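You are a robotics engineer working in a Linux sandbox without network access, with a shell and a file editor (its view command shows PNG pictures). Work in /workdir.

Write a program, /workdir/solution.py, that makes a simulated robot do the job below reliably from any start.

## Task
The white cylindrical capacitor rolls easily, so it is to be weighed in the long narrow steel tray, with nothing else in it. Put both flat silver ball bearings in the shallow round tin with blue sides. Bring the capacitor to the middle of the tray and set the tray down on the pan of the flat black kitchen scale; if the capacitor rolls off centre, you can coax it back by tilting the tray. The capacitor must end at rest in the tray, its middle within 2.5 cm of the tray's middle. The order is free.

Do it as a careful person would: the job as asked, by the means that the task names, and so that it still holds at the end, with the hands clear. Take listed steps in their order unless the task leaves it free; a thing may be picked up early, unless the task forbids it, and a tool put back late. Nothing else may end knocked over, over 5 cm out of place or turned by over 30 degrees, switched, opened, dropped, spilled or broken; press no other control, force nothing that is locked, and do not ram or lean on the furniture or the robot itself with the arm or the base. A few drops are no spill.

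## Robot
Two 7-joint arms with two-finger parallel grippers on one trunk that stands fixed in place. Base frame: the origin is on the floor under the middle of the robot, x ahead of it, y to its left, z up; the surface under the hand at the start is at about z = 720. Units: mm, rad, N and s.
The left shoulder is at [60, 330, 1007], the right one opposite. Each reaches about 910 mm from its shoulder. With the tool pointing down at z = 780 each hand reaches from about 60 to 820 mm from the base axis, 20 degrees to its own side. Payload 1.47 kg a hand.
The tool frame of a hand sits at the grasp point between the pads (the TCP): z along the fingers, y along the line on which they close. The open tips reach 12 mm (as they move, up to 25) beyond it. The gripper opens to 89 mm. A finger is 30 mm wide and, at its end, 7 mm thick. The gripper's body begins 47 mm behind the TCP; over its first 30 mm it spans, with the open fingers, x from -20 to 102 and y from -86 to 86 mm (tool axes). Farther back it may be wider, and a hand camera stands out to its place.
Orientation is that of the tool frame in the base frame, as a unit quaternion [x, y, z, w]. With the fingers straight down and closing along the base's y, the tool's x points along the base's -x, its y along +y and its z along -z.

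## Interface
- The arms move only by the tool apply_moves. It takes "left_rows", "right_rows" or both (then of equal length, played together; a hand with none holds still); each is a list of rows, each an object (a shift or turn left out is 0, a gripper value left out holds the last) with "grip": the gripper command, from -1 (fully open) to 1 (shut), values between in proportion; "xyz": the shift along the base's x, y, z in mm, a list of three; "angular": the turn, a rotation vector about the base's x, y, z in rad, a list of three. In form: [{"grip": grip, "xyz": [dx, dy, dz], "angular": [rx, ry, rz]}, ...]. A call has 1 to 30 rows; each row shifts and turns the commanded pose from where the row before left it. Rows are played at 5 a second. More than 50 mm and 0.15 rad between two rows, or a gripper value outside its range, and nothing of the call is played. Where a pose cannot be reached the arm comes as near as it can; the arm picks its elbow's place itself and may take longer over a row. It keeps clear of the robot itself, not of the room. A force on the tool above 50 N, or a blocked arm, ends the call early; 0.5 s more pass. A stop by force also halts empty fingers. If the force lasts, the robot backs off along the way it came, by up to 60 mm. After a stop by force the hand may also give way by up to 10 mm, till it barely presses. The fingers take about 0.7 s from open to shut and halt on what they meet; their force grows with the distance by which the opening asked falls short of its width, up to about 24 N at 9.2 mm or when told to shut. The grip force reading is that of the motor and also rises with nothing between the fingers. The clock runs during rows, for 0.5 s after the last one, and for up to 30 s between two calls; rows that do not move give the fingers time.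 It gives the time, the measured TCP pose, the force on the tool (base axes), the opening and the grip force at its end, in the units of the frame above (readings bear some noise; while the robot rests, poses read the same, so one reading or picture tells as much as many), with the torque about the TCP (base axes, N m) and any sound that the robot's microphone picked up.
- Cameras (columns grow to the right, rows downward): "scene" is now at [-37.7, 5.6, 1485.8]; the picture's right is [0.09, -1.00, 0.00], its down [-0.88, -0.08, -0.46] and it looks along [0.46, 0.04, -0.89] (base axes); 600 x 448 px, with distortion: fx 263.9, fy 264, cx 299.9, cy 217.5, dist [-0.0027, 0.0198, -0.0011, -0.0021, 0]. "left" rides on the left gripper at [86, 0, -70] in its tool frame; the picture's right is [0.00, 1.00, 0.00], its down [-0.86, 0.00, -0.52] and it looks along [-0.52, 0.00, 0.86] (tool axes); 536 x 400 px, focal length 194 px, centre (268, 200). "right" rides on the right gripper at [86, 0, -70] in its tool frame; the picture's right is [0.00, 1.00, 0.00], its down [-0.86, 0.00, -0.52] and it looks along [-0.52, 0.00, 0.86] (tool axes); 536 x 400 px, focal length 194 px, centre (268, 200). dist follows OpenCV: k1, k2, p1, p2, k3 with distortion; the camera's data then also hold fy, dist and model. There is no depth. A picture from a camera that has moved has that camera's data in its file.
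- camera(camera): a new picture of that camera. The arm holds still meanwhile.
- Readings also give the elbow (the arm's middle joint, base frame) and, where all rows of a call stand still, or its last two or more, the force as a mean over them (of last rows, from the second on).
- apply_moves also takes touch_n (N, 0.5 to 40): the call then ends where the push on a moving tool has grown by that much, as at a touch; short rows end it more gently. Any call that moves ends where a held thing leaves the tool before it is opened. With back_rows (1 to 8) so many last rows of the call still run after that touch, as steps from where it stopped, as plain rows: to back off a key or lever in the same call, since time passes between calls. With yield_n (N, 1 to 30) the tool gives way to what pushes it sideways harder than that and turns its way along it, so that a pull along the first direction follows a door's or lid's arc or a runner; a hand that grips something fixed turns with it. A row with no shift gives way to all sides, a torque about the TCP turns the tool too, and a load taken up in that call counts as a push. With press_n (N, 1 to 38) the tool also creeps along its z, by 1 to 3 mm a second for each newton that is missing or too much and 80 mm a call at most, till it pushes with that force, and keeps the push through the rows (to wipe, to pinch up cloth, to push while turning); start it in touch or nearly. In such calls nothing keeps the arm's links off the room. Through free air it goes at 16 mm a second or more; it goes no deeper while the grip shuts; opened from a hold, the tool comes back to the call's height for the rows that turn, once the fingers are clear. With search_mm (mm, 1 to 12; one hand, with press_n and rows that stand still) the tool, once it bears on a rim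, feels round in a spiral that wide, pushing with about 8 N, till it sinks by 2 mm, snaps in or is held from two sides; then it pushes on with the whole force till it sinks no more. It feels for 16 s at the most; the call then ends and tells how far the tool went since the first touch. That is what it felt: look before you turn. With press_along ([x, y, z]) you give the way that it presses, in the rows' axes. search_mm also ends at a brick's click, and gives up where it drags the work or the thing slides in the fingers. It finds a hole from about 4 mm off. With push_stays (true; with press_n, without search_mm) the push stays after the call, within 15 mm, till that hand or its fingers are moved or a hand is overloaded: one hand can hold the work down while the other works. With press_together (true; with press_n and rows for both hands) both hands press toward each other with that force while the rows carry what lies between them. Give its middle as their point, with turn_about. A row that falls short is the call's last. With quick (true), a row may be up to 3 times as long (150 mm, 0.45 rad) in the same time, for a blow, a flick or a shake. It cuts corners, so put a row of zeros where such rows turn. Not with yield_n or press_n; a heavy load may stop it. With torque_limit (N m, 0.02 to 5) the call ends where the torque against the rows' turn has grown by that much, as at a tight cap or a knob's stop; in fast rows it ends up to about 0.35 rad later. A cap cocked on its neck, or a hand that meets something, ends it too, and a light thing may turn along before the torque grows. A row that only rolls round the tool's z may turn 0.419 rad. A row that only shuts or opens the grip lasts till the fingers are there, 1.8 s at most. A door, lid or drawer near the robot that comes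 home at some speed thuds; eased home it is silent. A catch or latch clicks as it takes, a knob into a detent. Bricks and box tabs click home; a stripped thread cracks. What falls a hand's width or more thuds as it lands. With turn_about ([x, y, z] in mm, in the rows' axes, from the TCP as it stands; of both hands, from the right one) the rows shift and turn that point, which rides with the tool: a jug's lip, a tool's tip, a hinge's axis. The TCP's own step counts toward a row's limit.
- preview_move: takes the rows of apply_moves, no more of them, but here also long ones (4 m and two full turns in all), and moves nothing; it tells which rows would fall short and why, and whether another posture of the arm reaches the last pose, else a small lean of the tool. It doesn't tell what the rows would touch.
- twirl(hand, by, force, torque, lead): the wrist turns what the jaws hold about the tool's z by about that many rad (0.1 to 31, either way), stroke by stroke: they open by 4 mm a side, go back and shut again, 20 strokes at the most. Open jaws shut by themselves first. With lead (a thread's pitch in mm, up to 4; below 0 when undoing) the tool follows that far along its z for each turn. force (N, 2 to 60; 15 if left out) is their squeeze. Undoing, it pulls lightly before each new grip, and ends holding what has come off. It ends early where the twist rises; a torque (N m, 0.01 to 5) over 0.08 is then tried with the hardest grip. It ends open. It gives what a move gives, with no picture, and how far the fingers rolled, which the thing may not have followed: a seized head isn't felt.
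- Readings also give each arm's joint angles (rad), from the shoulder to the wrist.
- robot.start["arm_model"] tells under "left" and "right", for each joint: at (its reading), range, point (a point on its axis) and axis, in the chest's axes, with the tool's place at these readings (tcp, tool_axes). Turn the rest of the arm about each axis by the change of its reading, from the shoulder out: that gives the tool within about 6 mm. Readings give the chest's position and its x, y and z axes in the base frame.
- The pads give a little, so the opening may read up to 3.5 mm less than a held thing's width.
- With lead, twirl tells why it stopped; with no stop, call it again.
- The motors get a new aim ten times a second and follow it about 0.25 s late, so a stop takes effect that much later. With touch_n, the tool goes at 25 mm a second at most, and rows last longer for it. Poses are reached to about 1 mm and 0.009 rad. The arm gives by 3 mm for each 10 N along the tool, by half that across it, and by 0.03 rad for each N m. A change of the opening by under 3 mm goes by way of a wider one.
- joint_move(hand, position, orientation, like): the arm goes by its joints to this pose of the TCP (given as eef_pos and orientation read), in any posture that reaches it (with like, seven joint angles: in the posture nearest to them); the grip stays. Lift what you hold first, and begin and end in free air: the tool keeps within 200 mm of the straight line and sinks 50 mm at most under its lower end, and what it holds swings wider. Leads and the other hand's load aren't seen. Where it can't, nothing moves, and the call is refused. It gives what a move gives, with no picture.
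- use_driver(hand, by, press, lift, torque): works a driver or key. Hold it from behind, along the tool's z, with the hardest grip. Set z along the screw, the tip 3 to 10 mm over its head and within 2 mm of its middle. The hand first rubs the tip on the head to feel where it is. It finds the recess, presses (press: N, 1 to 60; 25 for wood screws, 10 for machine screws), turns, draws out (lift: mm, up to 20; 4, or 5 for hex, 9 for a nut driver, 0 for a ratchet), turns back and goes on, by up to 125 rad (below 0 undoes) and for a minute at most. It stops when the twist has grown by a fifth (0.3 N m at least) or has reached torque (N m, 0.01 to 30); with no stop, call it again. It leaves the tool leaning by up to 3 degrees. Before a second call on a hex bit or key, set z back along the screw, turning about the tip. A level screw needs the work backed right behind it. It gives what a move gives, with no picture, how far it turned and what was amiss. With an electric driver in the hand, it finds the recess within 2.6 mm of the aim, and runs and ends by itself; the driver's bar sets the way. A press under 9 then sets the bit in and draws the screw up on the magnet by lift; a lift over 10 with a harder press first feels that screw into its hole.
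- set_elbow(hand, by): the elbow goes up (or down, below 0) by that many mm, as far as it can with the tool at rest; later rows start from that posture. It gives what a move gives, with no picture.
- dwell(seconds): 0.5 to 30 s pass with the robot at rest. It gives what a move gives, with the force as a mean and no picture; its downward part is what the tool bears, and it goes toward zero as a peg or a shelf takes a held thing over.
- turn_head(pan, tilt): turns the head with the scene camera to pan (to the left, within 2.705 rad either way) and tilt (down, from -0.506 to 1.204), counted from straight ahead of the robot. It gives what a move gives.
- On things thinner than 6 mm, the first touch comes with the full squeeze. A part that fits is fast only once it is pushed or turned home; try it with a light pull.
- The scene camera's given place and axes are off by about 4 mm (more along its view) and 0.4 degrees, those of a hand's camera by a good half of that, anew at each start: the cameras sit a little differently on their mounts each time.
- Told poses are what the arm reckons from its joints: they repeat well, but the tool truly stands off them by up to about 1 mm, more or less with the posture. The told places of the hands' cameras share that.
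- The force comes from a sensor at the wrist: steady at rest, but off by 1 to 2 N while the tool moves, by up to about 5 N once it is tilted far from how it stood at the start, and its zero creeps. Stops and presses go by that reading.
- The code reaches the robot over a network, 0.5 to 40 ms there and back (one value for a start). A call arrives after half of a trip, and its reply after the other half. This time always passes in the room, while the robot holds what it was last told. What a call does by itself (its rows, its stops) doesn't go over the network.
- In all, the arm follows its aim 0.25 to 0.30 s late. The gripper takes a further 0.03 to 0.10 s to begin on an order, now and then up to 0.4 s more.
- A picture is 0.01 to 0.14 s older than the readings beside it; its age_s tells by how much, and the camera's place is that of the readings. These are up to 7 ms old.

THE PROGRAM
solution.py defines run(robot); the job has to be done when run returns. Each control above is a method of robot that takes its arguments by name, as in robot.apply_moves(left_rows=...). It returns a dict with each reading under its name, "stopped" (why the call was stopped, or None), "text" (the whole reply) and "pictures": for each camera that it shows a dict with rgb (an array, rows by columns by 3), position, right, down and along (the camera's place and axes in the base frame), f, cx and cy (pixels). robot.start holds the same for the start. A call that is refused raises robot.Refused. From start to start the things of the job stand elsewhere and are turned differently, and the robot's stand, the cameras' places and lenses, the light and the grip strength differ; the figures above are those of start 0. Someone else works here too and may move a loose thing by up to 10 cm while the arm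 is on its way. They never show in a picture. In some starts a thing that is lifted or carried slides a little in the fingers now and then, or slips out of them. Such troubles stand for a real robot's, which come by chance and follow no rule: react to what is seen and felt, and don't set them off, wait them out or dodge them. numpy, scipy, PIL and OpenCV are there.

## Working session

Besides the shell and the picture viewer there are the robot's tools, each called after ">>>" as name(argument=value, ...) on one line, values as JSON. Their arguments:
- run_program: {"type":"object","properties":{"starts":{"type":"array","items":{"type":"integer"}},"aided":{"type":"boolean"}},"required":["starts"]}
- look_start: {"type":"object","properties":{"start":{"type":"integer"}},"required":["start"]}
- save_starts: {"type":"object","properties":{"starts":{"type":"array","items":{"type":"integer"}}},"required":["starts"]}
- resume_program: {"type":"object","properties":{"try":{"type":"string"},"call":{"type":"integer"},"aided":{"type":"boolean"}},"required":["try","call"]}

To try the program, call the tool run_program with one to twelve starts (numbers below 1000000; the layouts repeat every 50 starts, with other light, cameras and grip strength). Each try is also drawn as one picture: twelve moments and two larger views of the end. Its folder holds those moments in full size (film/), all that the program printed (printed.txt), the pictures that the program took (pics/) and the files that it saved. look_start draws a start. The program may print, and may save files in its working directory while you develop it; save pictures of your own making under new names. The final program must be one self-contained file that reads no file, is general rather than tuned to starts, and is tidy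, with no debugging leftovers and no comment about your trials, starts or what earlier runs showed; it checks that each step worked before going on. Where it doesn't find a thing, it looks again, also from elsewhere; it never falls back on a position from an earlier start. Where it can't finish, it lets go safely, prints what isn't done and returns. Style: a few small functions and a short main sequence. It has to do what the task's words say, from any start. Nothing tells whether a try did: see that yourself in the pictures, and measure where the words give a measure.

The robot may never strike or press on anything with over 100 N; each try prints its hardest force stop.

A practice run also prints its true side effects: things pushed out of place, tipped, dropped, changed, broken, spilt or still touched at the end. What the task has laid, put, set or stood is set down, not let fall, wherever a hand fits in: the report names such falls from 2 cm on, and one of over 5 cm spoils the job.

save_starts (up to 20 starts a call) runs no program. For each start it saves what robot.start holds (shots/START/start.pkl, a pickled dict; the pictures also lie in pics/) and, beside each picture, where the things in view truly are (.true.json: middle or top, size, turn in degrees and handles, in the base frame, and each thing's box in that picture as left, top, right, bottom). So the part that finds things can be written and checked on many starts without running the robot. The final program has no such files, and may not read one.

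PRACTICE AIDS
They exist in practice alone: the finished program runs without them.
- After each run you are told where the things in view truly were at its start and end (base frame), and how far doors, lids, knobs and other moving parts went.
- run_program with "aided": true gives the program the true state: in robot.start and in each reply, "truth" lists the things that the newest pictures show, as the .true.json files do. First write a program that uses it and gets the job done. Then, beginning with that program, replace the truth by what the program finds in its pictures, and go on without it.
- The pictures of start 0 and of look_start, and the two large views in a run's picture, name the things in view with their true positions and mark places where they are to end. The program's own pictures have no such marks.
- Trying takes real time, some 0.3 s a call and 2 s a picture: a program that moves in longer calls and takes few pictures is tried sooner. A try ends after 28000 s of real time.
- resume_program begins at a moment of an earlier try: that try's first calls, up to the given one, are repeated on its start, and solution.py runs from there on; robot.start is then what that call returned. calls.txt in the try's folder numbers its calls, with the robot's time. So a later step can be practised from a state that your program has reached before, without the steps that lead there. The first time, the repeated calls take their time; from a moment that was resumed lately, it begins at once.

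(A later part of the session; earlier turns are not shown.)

>>> run_program(starts=[1002,1007,1012,1017,1022,1027,1032,1037,1042,1047])

```text
start 1002: the program ran to its end; ended at 402 s after 234 calls; force stops 0; side effects: none; picture: runs/047_start1002/film.png
truly, at the start (base frame, mm): ball bearing middle [674.0, 26.0, 727.0], turned 83.0 degrees; shallow liner tin middle [446.0, 88.0, 731.0], turned -27.0 degrees; ball bearing middle [666.0, -33.0, 727.0], turned 83.0 degrees; new fan capacitor middle [680.0, 148.0, 734.0], turned 83.0 degrees; steel iron tray top [676.0, 46.0, 722.0], turned 83.0 degrees; steel iron tray middle [676.0, 46.0, 727.0], turned 83.0 degrees; kitchen scale pan top [702.0, -270.0, 738.0], turned 90.0 degrees; steel varnish cup middle [535.0, -230.0, 751.0], turned 90.0 degrees; open varnish tin middle [535.0, -340.0, 763.0], turned 90.0 degrees; wiping rag middle [534.0, -77.0, 723.0], its own corners [[595.0, -140.0, 723.0], [584.0, -12.0, 723.0], [476.0, -15.0, 724.0], [487.0, -143.0, 723.0]], 100% lying open; fan rotor middle [320.0, 169.0, 743.0], turned 90.0 degrees; kitchen scale middle [720.0, -270.0, 729.0], turned 90.0 degrees; fibre slot wedge middle [508.0, 139.0, 721.0], turned 104.0 degrees; fibre slot wedge middle [527.0, 135.0, 721.0], turned 96.0 degrees; fibre slot wedge middle [546.0, 139.0, 721.0], turned 88.0 degrees; fibre slot wedge middle [565.0, 135.0, 721.0], turned 80.0 degrees
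truly, at the end (base frame, mm): ball bearing middle [438.0, 71.0, 729.0], turned 163.0 degrees; shallow liner tin middle [450.0, 86.0, 731.0], turned -25.0 degrees; ball bearing middle [460.0, 100.0, 729.0], turned -30.0 degrees; new fan capacitor middle [706.0, -267.0, 753.0], turned 99.0 degrees; steel iron tray top [704.0, -268.0, 740.0], turned 100.0 degrees; steel iron tray middle [704.0, -268.0, 745.0], turned 100.0 degrees; kitchen scale pan top [702.0, -270.0, 738.0], turned 90.0 degrees; open varnish tin middle [535.0, -340.0, 763.0], turned 90.0 degrees; bearing cup middle [615.0, 478.0, 728.0], turned 90.0 degrees; insulation film square middle [545.0, 342.0, 720.0], its own corners [[558.0, 332.0, 720.0], [556.0, 355.0, 720.0], [532.0, 353.0, 720.0], [534.0, 330.0, 720.0]], 100% lying open; insulation film square middle [507.0, 350.0, 720.0], its own corners [[523.0, 353.0, 720.0], [504.0, 367.0, 720.0], [491.0, 347.0, 720.0], [509.0, 334.0, 720.0]], 100% lying open; insulation film square middle [545.0, 306.0, 720.0], its own corners [[554.0, 292.0, 720.0], [559.0, 315.0, 720.0], [536.0, 320.0, 720.0], [531.0, 298.0, 720.0]], 100% lying open; insulation film square middle [507.0, 314.0, 720.0], its own corners [[523.0, 313.0, 720.0], [509.0, 331.0, 720.0], [490.0, 316.0, 720.0], [505.0, 298.0, 720.0]], 100% lying open; small motor rotor middle [731.0, 404.0, 740.0], turned 152.0 degrees; wooden tool handle middle [647.0, 536.0, 733.0], turned -168.0 degrees; pressboard terminal plate middle [710.0, -470.0, 722.0], turned 90.0 degrees
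truly, parts that move: kitchen scale tare button slides from 0 (shut) to 2 (open) mm: -0 at the start, -0 to -0 on the way, -0 at the end; vice jaw slides from 0 (shut) to 80 (open) mm: 0 at the start, 0 to 0 on the way, 0 at the end
Done.

start 1007: the program ran to its end; ended at 422 s after 244 calls; force stops 0; side effects: none; picture: runs/047_start1007/film.png
truly, at the start (base frame, mm): ball bearing middle [677.0, 1.0, 727.0], turned 98.0 degrees; shallow liner tin middle [547.0, 38.0, 731.0], turned 175.0 degrees; ball bearing middle [686.0, -58.0, 727.0], turned 98.0 degrees; new fan capacitor middle [651.0, 120.0, 734.0], turned 98.0 degrees; steel iron tray top [674.0, 21.0, 722.0], turned 98.0 degrees; steel iron tray middle [674.0, 21.0, 727.0], turned 98.0 degrees; kitchen scale pan top [702.0, -270.0, 738.0], turned 90.0 degrees; open varnish tin middle [535.0, -340.0, 763.0], turned 90.0 degrees; steel varnish cup middle [535.0, -230.0, 751.0], turned 90.0 degrees; kitchen scale middle [720.0, -270.0, 729.0], turned 90.0 degrees; fan rotor middle [320.0, 169.0, 743.0], turned 90.0 degrees; fibre slot wedge middle [508.0, 139.0, 721.0], turned 104.0 degrees; wiping rag middle [534.0, -77.0, 723.0], its own corners [[595.0, -140.0, 723.0], [584.0, -12.0, 723.0], [476.0, -15.0, 724.0], [487.0, -143.0, 723.0]], 100% lying open; fibre slot wedge middle [527.0, 135.0, 721.0], turned 96.0 degrees; insulation film square middle [507.0, 278.0, 720.0], its own corners [[522.0, 272.0, 720.0], [514.0, 293.0, 720.0], [492.0, 285.0, 720.0], [500.0, 263.0, 720.0]], 100% lying open; kitchen scale tare button middle [806.0, -215.0, 739.0], slid to -0.0 (shut 0.0, open 2.0)
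truly, at the end (base frame, mm): ball bearing middle [557.0, 19.0, 729.0], turned -173.0 degrees; shallow liner tin middle [549.0, 36.0, 731.0], turned 175.0 degrees; ball bearing middle [541.0, 51.0, 729.0], turned 2.0 degrees; new fan capacitor middle [706.0, -268.0, 753.0], turned 98.0 degrees; steel iron tray top [701.0, -267.0, 740.0], turned 98.0 degrees; steel iron tray middle [701.0, -267.0, 745.0], turned 98.0 degrees; kitchen scale pan top [702.0, -270.0, 738.0], turned 90.0 degrees; open varnish tin middle [535.0, -340.0, 763.0], turned 90.0 degrees; bearing cup middle [615.0, 478.0, 728.0], turned 90.0 degrees; insulation film square middle [545.0, 342.0, 720.0], its own corners [[558.0, 332.0, 720.0], [556.0, 355.0, 720.0], [532.0, 353.0, 720.0], [534.0, 330.0, 720.0]], 100% lying open; insulation film square middle [507.0, 350.0, 720.0], its own corners [[523.0, 353.0, 720.0], [504.0, 367.0, 720.0], [491.0, 347.0, 720.0], [509.0, 334.0, 720.0]], 100% lying open; insulation film square middle [545.0, 306.0, 720.0], its own corners [[554.0, 292.0, 720.0], [559.0, 315.0, 720.0], [536.0, 320.0, 720.0], [531.0, 298.0, 720.0]], 100% lying open; insulation film square middle [507.0, 314.0, 720.0], its own corners [[523.0, 313.0, 720.0], [509.0, 331.0, 720.0], [490.0, 316.0, 720.0], [505.0, 298.0, 720.0]], 100% lying open; small motor rotor middle [731.0, 404.0, 740.0], turned 152.0 degrees; wooden tool handle middle [647.0, 536.0, 733.0], turned -168.0 degrees; purple slot pick middle [577.0, 551.0, 730.0], turned -175.0 degrees
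truly, parts that move: kitchen scale tare button slides from 0 (shut) to 2 (open) mm: -0 at the start, -0 to -0 on the way, -0 at the end
Done.

start 1012: the program ran to its end; ended at 380 s after 225 calls; force stops 0; side effects: none; picture: runs/047_start1012/film.png
truly, at the start (base frame, mm): ball bearing middle [720.0, 100.0, 727.0], turned 90.0 degrees; shallow liner tin middle [467.0, 158.0, 731.0], turned 76.0 degrees; ball bearing middle [720.0, 40.0, 727.0], turned 90.0 degrees; new fan capacitor middle [711.0, 221.0, 734.0], turned 90.0 degrees; steel iron tray top [720.0, 120.0, 722.0], turned 90.0 degrees; steel iron tray middle [720.0, 120.0, 727.0], turned 90.0 degrees; kitchen scale pan top [702.0, -170.0, 738.0], turned 90.0 degrees; fan rotor middle [320.0, 269.0, 743.0], turned 90.0 degrees; steel varnish cup middle [535.0, -130.0, 751.0], turned 90.0 degrees; open varnish tin middle [535.0, -240.0, 763.0], turned 90.0 degrees; fibre slot wedge middle [508.0, 239.0, 721.0], turned 104.0 degrees; motor shell middle [320.0, -110.0, 734.0], turned 90.0 degrees; fibre slot wedge middle [546.0, 239.0, 721.0], turned 88.0 degrees; insulation film square middle [507.0, 378.0, 720.0], its own corners [[522.0, 372.0, 720.0], [514.0, 393.0, 720.0], [492.0, 384.0, 720.0], [500.0, 363.0, 720.0]], 100% lying open; rewound round stator middle [320.0, 30.0, 738.0], turned 90.0 degrees; wiping rag middle [534.0, 23.0, 723.0], its own corners [[595.0, -41.0, 723.0], [584.0, 88.0, 723.0], [476.0, 85.0, 724.0], [487.0, -44.0, 723.0]], 100% lying open
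truly, at the end (base frame, mm): ball bearing middle [455.0, 141.0, 729.0], turned 158.0 degrees; shallow liner tin middle [466.0, 156.0, 731.0], turned 75.0 degrees; ball bearing middle [476.0, 172.0, 729.0], turned -1.0 degrees; new fan capacitor middle [703.0, -170.0, 753.0], turned 89.0 degrees; steel iron tray top [703.0, -170.0, 740.0], turned 90.0 degrees; steel iron tray middle [703.0, -170.0, 745.0], turned 90.0 degrees; kitchen scale pan top [702.0, -170.0, 738.0], turned 90.0 degrees; insulation film square middle [545.0, 406.0, 720.0], its own corners [[554.0, 392.0, 720.0], [559.0, 415.0, 720.0], [536.0, 420.0, 720.0], [531.0, 398.0, 720.0]], 100% lying open; insulation film square middle [545.0, 370.0, 720.0], its own corners [[550.0, 354.0, 720.0], [561.0, 374.0, 720.0], [540.0, 386.0, 720.0], [529.0, 366.0, 720.0]], 100% lying open; insulation film square middle [545.0, 442.0, 720.0], its own corners [[558.0, 431.0, 720.0], [556.0, 454.0, 720.0], [532.0, 453.0, 720.0], [534.0, 430.0, 720.0]], 100% lying open; insulation film square middle [507.0, 414.0, 720.0], its own corners [[524.0, 412.0, 720.0], [509.0, 430.0, 720.0], [490.0, 416.0, 720.0], [505.0, 398.0, 720.0]], 100% lying open; insulation film square middle [507.0, 378.0, 720.0], its own corners [[522.0, 372.0, 720.0], [514.0, 393.0, 720.0], [492.0, 384.0, 720.0], [500.0, 363.0, 720.0]], 100% lying open; insulation film square middle [507.0, 450.0, 720.0], its own corners [[523.0, 453.0, 720.0], [504.0, 466.0, 720.0], [491.0, 447.0, 720.0], [510.0, 434.0, 720.0]], 100% lying open; open varnish tin middle [535.0, -240.0, 763.0], turned 90.0 degrees; pressboard terminal plate middle [710.0, -370.0, 722.0], turned 90.0 degrees; small motor rotor middle [731.0, 504.0, 740.0], turned 152.0 degrees
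truly, parts that move: kitchen scale tare button slides from 0 (shut) to 2 (open) mm: -0 at the start, -0 to -0 on the way, -0 at the end
Done.

start 1017: the program ran to its end; ended at 482 s after 279 calls; force stops 0; side effects: none; picture: runs/047_start1017/film.png
truly, at the start (base frame, mm): ball bearing middle [720.0, 50.0, 727.0], turned 90.0 degrees; shallow liner tin middle [468.0, 99.0, 731.0], turned 112.0 degrees; ball bearing middle [720.0, -10.0, 727.0], turned 90.0 degrees; new fan capacitor middle [711.0, 171.0, 734.0], turned 90.0 degrees; steel iron tray top [720.0, 70.0, 722.0], turned 90.0 degrees; steel iron tray middle [720.0, 70.0, 727.0], turned 90.0 degrees; kitchen scale pan top [702.0, -220.0, 738.0], turned 90.0 degrees; steel varnish cup middle [535.0, -180.0, 751.0], turned 90.0 degrees; motor shell middle [320.0, -160.0, 734.0], turned 90.0 degrees; wiping rag middle [534.0, -27.0, 723.0], its own corners [[595.0, -91.0, 723.0], [584.0, 38.0, 723.0], [476.0, 35.0, 724.0], [487.0, -94.0, 723.0]], 100% lying open; rewound round stator middle [320.0, -20.0, 738.0], turned 90.0 degrees; open varnish tin middle [535.0, -290.0, 763.0], turned 90.0 degrees; fan rotor middle [320.0, 219.0, 743.0], turned 90.0 degrees; fibre slot wedge middle [508.0, 189.0, 721.0], turned 104.0 degrees; fibre slot wedge middle [527.0, 185.0, 721.0], turned 96.0 degrees; fibre slot wedge middle [565.0, 185.0, 721.0], turned 80.0 degrees
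truly, at the end (base frame, mm): ball bearing middle [459.0, 81.0, 729.0], turned 176.0 degrees; shallow liner tin middle [470.0, 96.0, 731.0], turned 111.0 degrees; ball bearing middle [482.0, 110.0, 729.0], turned -5.0 degrees; new fan capacitor middle [705.0, -218.0, 753.0], turned 100.0 degrees; steel iron tray top [703.0, -218.0, 740.0], turned 100.0 degrees; steel iron tray middle [703.0, -218.0, 745.0], turned 100.0 degrees; kitchen scale pan top [702.0, -220.0, 738.0], turned 90.0 degrees; open varnish tin middle [535.0, -290.0, 763.0], turned 90.0 degrees; insulation film square middle [545.0, 392.0, 720.0], its own corners [[558.0, 381.0, 720.0], [556.0, 404.0, 720.0], [532.0, 403.0, 720.0], [534.0, 380.0, 720.0]], 100% lying open; insulation film square middle [545.0, 356.0, 720.0], its own corners [[554.0, 342.0, 720.0], [559.0, 365.0, 720.0], [536.0, 370.0, 720.0], [531.0, 348.0, 720.0]], 100% lying open; insulation film square middle [507.0, 400.0, 720.0], its own corners [[523.0, 403.0, 720.0], [504.0, 416.0, 720.0], [491.0, 397.0, 720.0], [510.0, 384.0, 720.0]], 100% lying open; insulation film square middle [507.0, 364.0, 720.0], its own corners [[524.0, 362.0, 720.0], [509.0, 380.0, 720.0], [490.0, 366.0, 720.0], [505.0, 348.0, 720.0]], 100% lying open; insulation film square middle [545.0, 320.0, 720.0], its own corners [[550.0, 304.0, 720.0], [561.0, 324.0, 720.0], [540.0, 336.0, 720.0], [529.0, 316.0, 720.0]], 100% lying open; insulation film square middle [507.0, 328.0, 720.0], its own corners [[522.0, 322.0, 720.0], [514.0, 343.0, 720.0], [492.0, 334.0, 720.0], [500.0, 313.0, 720.0]], 100% lying open; bearing cup middle [615.0, 528.0, 728.0], turned 90.0 degrees; pressboard terminal plate middle [710.0, -420.0, 722.0], turned 90.0 degrees
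truly, parts that move: kitchen scale tare button slides from 0 (shut) to 2 (open) mm: -0 at the start, -0 to -0 on the way, -0 at the end
tray_on_scale: stopped in row 12 (right hand): the held thing left the tool; the commanded pose is now the measured one
Done.

start 1022: the program ran to its end; ended at 412 s after 243 calls; force stops 0; side effects: none; picture: runs/047_start1022/film.png
truly, at the start (base frame, mm): ball bearing middle [770.0, -29.0, 727.0], turned 91.0 degrees; shallow liner tin middle [655.0, 28.0, 731.0], turned 166.0 degrees; ball bearing middle [772.0, -89.0, 727.0], turned 91.0 degrees; new fan capacitor middle [759.0, 92.0, 734.0], turned 91.0 degrees; steel iron tray top [770.0, -9.0, 722.0], turned 91.0 degrees; steel iron tray middle [770.0, -9.0, 727.0], turned 91.0 degrees; kitchen scale pan top [702.0, -270.0, 738.0], turned 90.0 degrees; fan rotor middle [320.0, 169.0, 743.0], turned 90.0 degrees; steel varnish cup middle [535.0, -230.0, 751.0], turned 90.0 degrees; motor shell middle [320.0, -210.0, 734.0], turned 90.0 degrees; fibre slot wedge middle [508.0, 139.0, 721.0], turned 104.0 degrees; rewound round stator middle [320.0, -70.0, 738.0], turned 90.0 degrees; open varnish tin middle [535.0, -340.0, 763.0], turned 90.0 degrees; insulation film square middle [507.0, 278.0, 720.0], its own corners [[522.0, 272.0, 720.0], [514.0, 293.0, 720.0], [492.0, 285.0, 720.0], [500.0, 263.0, 720.0]], 100% lying open; insulation film square middle [545.0, 270.0, 720.0], its own corners [[550.0, 254.0, 720.0], [561.0, 274.0, 720.0], [540.0, 286.0, 720.0], [529.0, 266.0, 720.0]], 100% lying open; wiping rag middle [534.0, -77.0, 723.0], its own corners [[595.0, -140.0, 723.0], [584.0, -12.0, 723.0], [476.0, -15.0, 724.0],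 [487.0, -143.0, 723.0]], 100% lying open
truly, at the end (base frame, mm): ball bearing middle [666.0, 8.0, 729.0], turned 173.0 degrees; shallow liner tin middle [657.0, 25.0, 731.0], turned 168.0 degrees; ball bearing middle [648.0, 40.0, 729.0], turned 16.0 degrees; new fan capacitor middle [690.0, -269.0, 753.0], turned 100.0 degrees; steel iron tray top [700.0, -267.0, 740.0], turned 100.0 degrees; steel iron tray middle [700.0, -267.0, 745.0], turned 100.0 degrees; kitchen scale pan top [702.0, -270.0, 738.0], turned 90.0 degrees; open varnish tin middle [535.0, -340.0, 763.0], turned 90.0 degrees; bearing cup middle [615.0, 478.0, 728.0], turned 90.0 degrees; insulation film square middle [545.0, 342.0, 720.0], its own corners [[558.0, 332.0, 720.0], [556.0, 355.0, 720.0], [532.0, 353.0, 720.0], [534.0, 330.0, 720.0]], 100% lying open; insulation film square middle [507.0, 350.0, 720.0], its own corners [[523.0, 353.0, 720.0], [504.0, 367.0, 720.0], [491.0, 347.0, 720.0], [509.0, 334.0, 720.0]], 100% lying open; insulation film square middle [545.0, 306.0, 720.0], its own corners [[554.0, 292.0, 720.0], [559.0, 315.0, 720.0], [536.0, 320.0, 720.0], [531.0, 298.0, 720.0]], 100% lying open; insulation film square middle [507.0, 314.0, 720.0], its own corners [[523.0, 313.0, 720.0], [509.0, 331.0, 720.0], [490.0, 316.0, 720.0], [505.0, 298.0, 720.0]], 100% lying open; small motor rotor middle [731.0, 404.0, 740.0], turned 152.0 degrees; wooden tool handle middle [647.0, 536.0, 733.0], turned -168.0 degrees; pressboard terminal plate middle [710.0, -470.0, 722.0], turned 90.0 degrees
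truly, parts that move: kitchen scale tare button slides from 0 (shut) to 2 (open) mm: -0 at the start, -0 to -0 on the way, -0 at the end
Done.

start 1027: the program ran to its end; ended at 407 s after 237 calls; force stops 0; side effects: none; picture: runs/047_start1027/film.png
truly, at the start (base frame, mm): ball bearing middle [720.0, 50.0, 727.0], turned 90.0 degrees; shallow liner tin middle [516.0, 122.0, 731.0], turned -86.0 degrees; ball bearing middle [720.0, -10.0, 727.0], turned 90.0 degrees; new fan capacitor middle [711.0, 171.0, 734.0], turned 90.0 degrees; steel iron tray top [720.0, 70.0, 722.0], turned 90.0 degrees; steel iron tray middle [720.0, 70.0, 727.0], turned 90.0 degrees; kitchen scale pan top [702.0, -220.0, 738.0], turned 90.0 degrees; fibre slot wedge middle [508.0, 189.0, 721.0], turned 104.0 degrees; fibre slot wedge middle [527.0, 185.0, 721.0], turned 96.0 degrees; fibre slot wedge middle [546.0, 189.0, 721.0], turned 88.0 degrees; fibre slot wedge middle [565.0, 185.0, 721.0], turned 80.0 degrees; insulation film square middle [507.0, 328.0, 720.0], its own corners [[522.0, 322.0, 720.0], [514.0, 343.0, 720.0], [492.0, 335.0, 720.0], [500.0, 313.0, 720.0]], 100% lying open; insulation film square middle [545.0, 320.0, 720.0], its own corners [[550.0, 304.0, 720.0], [561.0, 324.0, 720.0], [540.0, 336.0, 720.0], [529.0, 316.0, 720.0]], 100% lying open; fan rotor middle [320.0, 219.0, 743.0], turned 90.0 degrees; insulation film square middle [507.0, 364.0, 720.0], its own corners [[523.0, 363.0, 720.0], [509.0, 381.0, 720.0], [490.0, 366.0, 720.0], [504.0, 348.0, 720.0]], 100% lying open; insulation film square middle [545.0, 356.0, 720.0], its own corners [[554.0, 342.0, 720.0], [559.0, 365.0, 720.0], [536.0, 370.0, 720.0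], [531.0, 348.0, 720.0]], 100% lying open
truly, at the end (base frame, mm): ball bearing middle [506.0, 104.0, 729.0], turned -180.0 degrees; shallow liner tin middle [516.0, 120.0, 731.0], turned -85.0 degrees; ball bearing middle [525.0, 135.0, 729.0], turned 2.0 degrees; new fan capacitor middle [701.0, -216.0, 752.0], turned 90.0 degrees; steel iron tray top [702.0, -217.0, 740.0], turned 90.0 degrees; steel iron tray middle [702.0, -217.0, 745.0], turned 90.0 degrees; kitchen scale pan top [702.0, -220.0, 738.0], turned 90.0 degrees; open varnish tin middle [535.0, -290.0, 763.0], turned 90.0 degrees; insulation film square middle [545.0, 392.0, 720.0], its own corners [[558.0, 382.0, 720.0], [556.0, 405.0, 720.0], [532.0, 403.0, 720.0], [534.0, 380.0, 720.0]], 100% lying open; insulation film square middle [545.0, 356.0, 720.0], its own corners [[554.0, 342.0, 720.0], [559.0, 365.0, 720.0], [536.0, 370.0, 720.0], [531.0, 348.0, 720.0]], 100% lying open; insulation film square middle [507.0, 400.0, 720.0], its own corners [[523.0, 403.0, 720.0], [504.0, 417.0, 720.0], [491.0, 397.0, 720.0], [509.0, 384.0, 720.0]], 100% lying open; insulation film square middle [507.0, 364.0, 720.0], its own corners [[523.0, 363.0, 720.0], [509.0, 381.0, 720.0], [490.0, 366.0, 720.0], [504.0, 348.0, 720.0]], 100% lying open; insulation film square middle [545.0, 320.0, 720.0], its own corners [[550.0, 304.0, 720.0], [561.0, 324.0, 720.0], [540.0, 336.0, 720.0], [529.0, 316.0, 720.0]], 100% lying open; insulation film square middle [507.0, 328.0, 720.0], its own corners [[522.0, 322.0, 720.0], [514.0, 343.0, 720.0], [492.0, 335.0, 720.0], [500.0, 313.0, 720.0]], 100% lying open; bearing cup middle [615.0, 528.0, 728.0], turned 90.0 degrees; pressboard terminal plate middle [710.0,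 -420.0, 722.0], turned 90.0 degrees
truly, parts that move: kitchen scale tare button slides from 0 (shut) to 2 (open) mm: -0 at the start, -0 to -0 on the way, -0 at the end
tray_on_scale: the fingers lost their hold
Done.

start 1032: the program ran to its end; ended at 471 s after 269 calls; force stops 0; side effects: none; picture: runs/047_start1032/film.png
truly, at the start (base frame, mm): ball bearing middle [728.0, 44.0, 727.0], turned 102.0 degrees; shallow liner tin middle [497.0, 86.0, 731.0], turned -84.0 degrees; ball bearing middle [741.0, -15.0, 727.0], turned 102.0 degrees; new fan capacitor middle [694.0, 160.0, 734.0], turned 102.0 degrees; steel iron tray top [724.0, 63.0, 722.0], turned 102.0 degrees; steel iron tray middle [724.0, 63.0, 727.0], turned 102.0 degrees; kitchen scale pan top [752.0, -270.0, 738.0], turned 90.0 degrees; steel varnish cup middle [585.0, -230.0, 751.0], turned 90.0 degrees; open varnish tin middle [585.0, -340.0, 763.0], turned 90.0 degrees; kitchen scale middle [770.0, -270.0, 729.0], turned 90.0 degrees; wiping rag middle [584.0, -77.0, 723.0], its own corners [[645.0, -140.0, 723.0], [634.0, -12.0, 723.0], [526.0, -15.0, 724.0], [537.0, -143.0, 723.0]], 100% lying open; fan rotor middle [370.0, 169.0, 743.0], turned 90.0 degrees; kitchen scale tare button middle [856.0, -215.0, 739.0], slid to -0.0 (shut 0.0, open 2.0); motor shell middle [370.0, -210.0, 734.0], turned 90.0 degrees; pressboard terminal plate middle [760.0, -470.0, 722.0], turned 90.0 degrees; fibre slot wedge middle [558.0, 139.0, 721.0], turned 104.0 degrees
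truly, at the end (base frame, mm): ball bearing middle [489.0, 71.0, 729.0], turned 178.0 degrees; shallow liner tin middle [499.0, 86.0, 731.0], turned -86.0 degrees; ball bearing middle [510.0, 99.0, 729.0], turned -14.0 degrees; new fan capacitor middle [752.0, -269.0, 752.0], turned 110.0 degrees; steel iron tray top [753.0, -269.0, 740.0], turned 110.0 degrees; steel iron tray middle [753.0, -269.0, 745.0], turned 110.0 degrees; kitchen scale pan top [752.0, -270.0, 738.0], turned 90.0 degrees; open varnish tin middle [585.0, -340.0, 763.0], turned 90.0 degrees; insulation film square middle [595.0, 342.0, 720.0], its own corners [[608.0, 332.0, 720.0], [606.0, 355.0, 720.0], [582.0, 353.0, 720.0], [584.0, 330.0, 720.0]], 100% lying open; insulation film square middle [557.0, 350.0, 720.0], its own corners [[573.0, 353.0, 720.0], [554.0, 367.0, 720.0], [541.0, 347.0, 720.0], [559.0, 334.0, 720.0]], 100% lying open; bearing cup middle [665.0, 478.0, 728.0], turned 90.0 degrees; insulation film square middle [557.0, 314.0, 720.0], its own corners [[573.0, 313.0, 720.0], [559.0, 331.0, 720.0], [540.0, 316.0, 720.0], [555.0, 298.0, 720.0]], 100% lying open; insulation film square middle [595.0, 306.0, 720.0], its own corners [[604.0, 292.0, 720.0], [609.0, 315.0, 720.0], [586.0, 320.0, 720.0], [581.0, 298.0, 720.0]], 100% lying open; insulation film square middle [557.0, 278.0, 720.0], its own corners [[572.0, 272.0, 720.0], [564.0, 293.0, 720.0], [542.0, 285.0, 720.0], [550.0, 263.0, 720.0]], 100% lying open; steel varnish cup middle [585.0, -230.0, 751.0], turned 90.0 degrees; insulation film square middle [595.0, 270.0, 720.0], its own corners [[600.0, 254.0, 720.0], [611.0, 274.0, 720.0], [590.0, 286.0, 720.0], [579.0, 266.0, 720.0]], 100% lying open
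truly, parts that move: kitchen scale tare button slides from 0 (shut) to 2 (open) mm: -0 at the start, -0 to -0 on the way, -0 at the end; boost knob turns from 0 (shut) to 160 (open) degrees: 0 at the start, 0 to 0 on the way, 0 at the end; vice jaw slides from 0 (shut) to 80 (open) mm: 0 at the start, 0 to 0 on the way, 0 at the end
Done.

start 1037: the program ran to its end; ended at 421 s after 243 calls; force stops 0; side effects: none; picture: runs/047_start1037/film.png
truly, at the start (base frame, mm): ball bearing middle [727.0, 68.0, 727.0], turned 125.0 degrees; shallow liner tin middle [429.0, 110.0, 731.0], turned 29.0 degrees; ball bearing middle [761.0, 18.0, 727.0], turned 125.0 degrees; new fan capacitor middle [652.0, 163.0, 734.0], turned 125.0 degrees; steel iron tray top [716.0, 84.0, 722.0], turned 125.0 degrees; steel iron tray middle [716.0, 84.0, 727.0], turned 125.0 degrees; kitchen scale pan top [702.0, -220.0, 738.0], turned 90.0 degrees; insulation film square middle [507.0, 328.0, 720.0], its own corners [[522.0, 322.0, 720.0], [514.0, 343.0, 720.0], [492.0, 335.0, 720.0], [500.0, 313.0, 720.0]], 100% lying open; insulation film square middle [545.0, 320.0, 720.0], its own corners [[550.0, 304.0, 720.0], [561.0, 324.0, 720.0], [540.0, 336.0, 720.0], [529.0, 316.0, 720.0]], 100% lying open; fibre slot wedge middle [508.0, 189.0, 721.0], turned 104.0 degrees; fibre slot wedge middle [527.0, 185.0, 721.0], turned 96.0 degrees; insulation film square middle [507.0, 364.0, 720.0], its own corners [[523.0, 363.0, 720.0], [509.0, 381.0, 720.0], [490.0, 366.0, 720.0], [504.0, 348.0, 720.0]], 100% lying open; fibre slot wedge middle [546.0, 189.0, 721.0], turned 88.0 degrees; insulation film square middle [545.0, 356.0, 720.0], its own corners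 [[554.0, 342.0, 720.0], [559.0, 365.0, 720.0], [536.0, 370.0, 720.0], [531.0, 348.0, 720.0]], 100% lying open; fibre slot wedge middle [565.0, 185.0, 721.0], turned 80.0 degrees; insulation film square middle [507.0, 400.0, 720.0], its own corners [[523.0, 403.0, 720.0], [504.0, 417.0, 720.0], [491.0, 397.0, 720.0], [509.0, 384.0, 720.0]], 100% lying open
truly, at the end (base frame, mm): ball bearing middle [417.0, 94.0, 729.0], turned -168.0 degrees; shallow liner tin middle [428.0, 109.0, 731.0], turned 29.0 degrees; ball bearing middle [442.0, 122.0, 729.0], turned 25.0 degrees; new fan capacitor middle [706.0, -219.0, 753.0], turned 90.0 degrees; steel iron tray top [703.0, -219.0, 740.0], turned 90.0 degrees; steel iron tray middle [703.0, -219.0, 745.0], turned 90.0 degrees; kitchen scale pan top [702.0, -220.0, 738.0], turned 90.0 degrees; open varnish tin middle [535.0, -290.0, 763.0], turned 90.0 degrees; insulation film square middle [545.0, 392.0, 720.0], its own corners [[558.0, 382.0, 720.0], [556.0, 405.0, 720.0], [532.0, 403.0, 720.0], [534.0, 380.0, 720.0]], 100% lying open; insulation film square middle [545.0, 356.0, 720.0], its own corners [[554.0, 342.0, 720.0], [559.0, 365.0, 720.0], [536.0, 370.0, 720.0], [531.0, 348.0, 720.0]], 100% lying open; insulation film square middle [507.0, 400.0, 720.0], its own corners [[523.0, 403.0, 720.0], [504.0, 417.0, 720.0], [491.0, 397.0, 720.0], [509.0, 384.0, 720.0]], 100% lying open; insulation film square middle [507.0, 364.0, 720.0], its own corners [[523.0, 363.0, 720.0], [509.0, 381.0, 720.0], [490.0, 366.0, 720.0], [504.0, 348.0, 720.0]], 100% lying open; insulation film square middle [545.0, 320.0, 720.0], its own corners [[550.0, 304.0, 720.0], [561.0, 324.0, 720.0], [540.0, 336.0, 720.0], [529.0, 316.0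, 720.0]], 100% lying open; insulation film square middle [507.0, 328.0, 720.0], its own corners [[522.0, 322.0, 720.0], [514.0, 343.0, 720.0], [492.0, 335.0, 720.0], [500.0, 313.0, 720.0]], 100% lying open; bearing cup middle [615.0, 528.0, 728.0], turned 90.0 degrees; pressboard terminal plate middle [710.0, -420.0, 722.0], turned 90.0 degrees
truly, parts that move: kitchen scale tare button slides from 0 (shut) to 2 (open) mm: -0 at the start, -0 to -0 on the way, -0 at the end; vice jaw slides from 0 (shut) to 80 (open) mm: 0 at the start, 0 to 0 on the way, 0 at the end
Done.

start 1042: the program ran to its end; ended at 418 s after 237 calls; force stops 0; side effects: none; picture: runs/047_start1042/film.png
truly, at the start (base frame, mm): ball bearing middle [791.0, 24.0, 727.0], turned 110.0 degrees; shallow liner tin middle [547.0, 107.0, 731.0], turned 123.0 degrees; ball bearing middle [811.0, -33.0, 727.0], turned 110.0 degrees; new fan capacitor middle [741.0, 134.0, 734.0], turned 110.0 degrees; steel iron tray top [784.0, 42.0, 722.0], turned 110.0 degrees; steel iron tray middle [784.0, 42.0, 727.0], turned 110.0 degrees; kitchen scale pan top [702.0, -220.0, 738.0], turned 90.0 degrees; open varnish tin middle [535.0, -290.0, 763.0], turned 90.0 degrees; steel varnish cup middle [535.0, -180.0, 751.0], turned 90.0 degrees; fibre slot wedge middle [508.0, 189.0, 721.0], turned 104.0 degrees; insulation film square middle [507.0, 328.0, 720.0], its own corners [[522.0, 322.0, 720.0], [514.0, 343.0, 720.0], [492.0, 335.0, 720.0], [500.0, 313.0, 720.0]], 100% lying open; fibre slot wedge middle [527.0, 185.0, 721.0], turned 96.0 degrees; fibre slot wedge middle [546.0, 189.0, 721.0], turned 88.0 degrees; insulation film square middle [545.0,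 320.0, 720.0], its own corners [[550.0, 304.0, 720.0], [561.0, 324.0, 720.0], [540.0, 336.0, 720.0], [529.0, 316.0, 720.0]], 100% lying open; insulation film square middle [507.0, 364.0, 720.0], its own corners [[523.0, 363.0, 720.0], [509.0, 381.0, 720.0], [490.0, 366.0, 720.0], [504.0, 348.0, 720.0]], 100% lying open; fibre slot wedge middle [565.0, 185.0, 721.0], turned 80.0 degrees
truly, at the end (base frame, mm): ball bearing middle [536.0, 90.0, 729.0], turned -160.0 degrees; shallow liner tin middle [546.0, 106.0, 731.0], turned 123.0 degrees; ball bearing middle [557.0, 121.0, 729.0], turned 6.0 degrees; new fan capacitor middle [702.0, -217.0, 753.0], turned 89.0 degrees; steel iron tray top [704.0, -218.0, 740.0], turned 90.0 degrees; steel iron tray middle [704.0, -218.0, 745.0], turned 90.0 degrees; kitchen scale pan top [702.0, -220.0, 738.0], turned 90.0 degrees; open varnish tin middle [535.0, -290.0, 763.0], turned 90.0 degrees; insulation film square middle [545.0, 392.0, 720.0], its own corners [[558.0, 382.0, 720.0], [556.0, 405.0, 720.0], [532.0, 403.0, 720.0], [534.0, 380.0, 720.0]], 100% lying open; insulation film square middle [545.0, 356.0, 720.0], its own corners [[554.0, 342.0, 720.0], [559.0, 365.0, 720.0], [536.0, 370.0, 720.0], [531.0, 348.0, 720.0]], 100% lying open; insulation film square middle [507.0, 400.0, 720.0], its own corners [[523.0, 403.0, 720.0], [504.0, 417.0, 720.0], [491.0, 397.0, 720.0], [509.0, 384.0, 720.0]], 100% lying open; insulation film square middle [507.0, 364.0, 720.0], its own corners [[523.0, 363.0, 720.0], [509.0, 381.0, 720.0], [490.0, 366.0, 720.0], [504.0, 348.0, 720.0]], 100% lying open; insulation film square middle [545.0, 320.0, 720.0], its own corners [[550.0, 304.0, 720.0], [561.0, 324.0, 720.0], [540.0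, 336.0, 720.0], [529.0, 316.0, 720.0]], 100% lying open; insulation film square middle [507.0, 328.0, 720.0], its own corners [[522.0, 322.0, 720.0], [514.0, 343.0, 720.0], [492.0, 335.0, 720.0], [500.0, 313.0, 720.0]], 100% lying open; pressboard terminal plate middle [710.0, -420.0, 722.0], turned 90.0 degrees; bearing cup middle [615.0, 528.0, 728.0], turned 90.0 degrees
truly, parts that move: kitchen scale tare button slides from 0 (shut) to 2 (open) mm: -0 at the start, -0 to -0 on the way, -0 at the end
Done.

start 1047: the program ran to its end; ended at 424 s after 241 calls; force stops 0; side effects: none; picture: runs/047_start1047/film.png
truly, at the start (base frame, mm): ball bearing middle [826.0, 48.0, 727.0], turned 101.0 degrees; shallow liner tin middle [525.0, 96.0, 731.0], turned 12.0 degrees; ball bearing middle [837.0, -11.0, 727.0], turned 101.0 degrees; new fan capacitor middle [795.0, 166.0, 734.0], turned 101.0 degrees; steel iron tray top [822.0, 68.0, 722.0], turned 101.0 degrees; steel iron tray middle [822.0, 68.0, 727.0], turned 101.0 degrees; kitchen scale pan top [752.0, -220.0, 738.0], turned 90.0 degrees; motor shell middle [370.0, -160.0, 734.0], turned 90.0 degrees; rewound round stator middle [370.0, -20.0, 738.0], turned 90.0 degrees; steel varnish cup middle [585.0, -180.0, 751.0], turned 90.0 degrees; fan rotor middle [370.0, 219.0, 743.0], turned 90.0 degrees; insulation film square middle [557.0, 328.0, 720.0], its own corners [[572.0, 322.0, 720.0], [564.0, 343.0, 720.0], [542.0, 334.0, 720.0], [550.0, 313.0, 720.0]], 100% lying open; insulation film square middle [557.0, 364.0, 720.0], its own corners [[574.0, 362.0, 720.0], [559.0, 380.0, 720.0], [540.0, 366.0, 720.0], [555.0, 348.0, 720.0]], 100% lying open; fibre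 slot wedge middle [558.0, 189.0, 721.0], turned 104.0 degrees; insulation film square middle [595.0, 320.0, 720.0], its own corners [[600.0, 304.0, 720.0], [611.0, 324.0, 720.0], [590.0, 336.0, 720.0], [579.0, 316.0, 720.0]], 100% lying open; wiping rag middle [584.0, -27.0, 723.0], its own corners [[645.0, -91.0, 723.0], [634.0, 38.0, 723.0], [526.0, 35.0, 724.0], [537.0, -94.0, 723.0]], 100% lying open
truly, at the end (base frame, mm): ball bearing middle [513.0, 78.0, 729.0], turned 178.0 degrees; shallow liner tin middle [523.0, 94.0, 731.0], turned 12.0 degrees; ball bearing middle [533.0, 109.0, 729.0], turned -2.0 degrees; new fan capacitor middle [760.0, -217.0, 753.0], turned 109.0 degrees; steel iron tray top [754.0, -220.0, 740.0], turned 109.0 degrees; steel iron tray middle [754.0, -220.0, 745.0], turned 109.0 degrees; kitchen scale pan top [752.0, -220.0, 738.0], turned 90.0 degrees; open varnish tin middle [585.0, -290.0, 763.0], turned 90.0 degrees; insulation film square middle [595.0, 392.0, 720.0], its own corners [[608.0, 381.0, 720.0], [606.0, 404.0, 720.0], [582.0, 403.0, 720.0], [584.0, 380.0, 720.0]], 100% lying open; insulation film square middle [557.0, 400.0, 720.0], its own corners [[573.0, 403.0, 720.0], [554.0, 416.0, 720.0], [541.0, 397.0, 720.0], [560.0, 384.0, 720.0]], 100% lying open; insulation film square middle [595.0, 356.0, 720.0], its own corners [[604.0, 342.0, 720.0], [609.0, 365.0, 720.0], [586.0, 370.0, 720.0], [581.0, 348.0, 720.0]], 100% lying open; insulation film square middle [557.0, 364.0, 720.0], its own corners [[574.0, 362.0, 720.0], [559.0, 380.0, 720.0], [540.0, 366.0, 720.0], [555.0, 348.0, 720.0]], 100% lying open; insulation film square middle [557.0, 328.0, 720.0], its own corners [[572.0, 322.0, 720.0], [564.0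, 343.0, 720.0], [542.0, 334.0, 720.0], [550.0, 313.0, 720.0]], 100% lying open; insulation film square middle [595.0, 320.0, 720.0], its own corners [[600.0, 304.0, 720.0], [611.0, 324.0, 720.0], [590.0, 336.0, 720.0], [579.0, 316.0, 720.0]], 100% lying open; bearing cup middle [665.0, 528.0, 728.0], turned 90.0 degrees; pressboard terminal plate middle [760.0, -420.0, 722.0], turned 90.0 degrees
truly, parts that move: kitchen scale tare button slides from 0 (shut) to 2 (open) mm: -0 at the start, -0 to -0 on the way, -0 at the end; vice jaw slides from 0 (shut) to 80 (open) mm: 0 at the start, 0 to 0 on the way, 0 at the end
Done.
```

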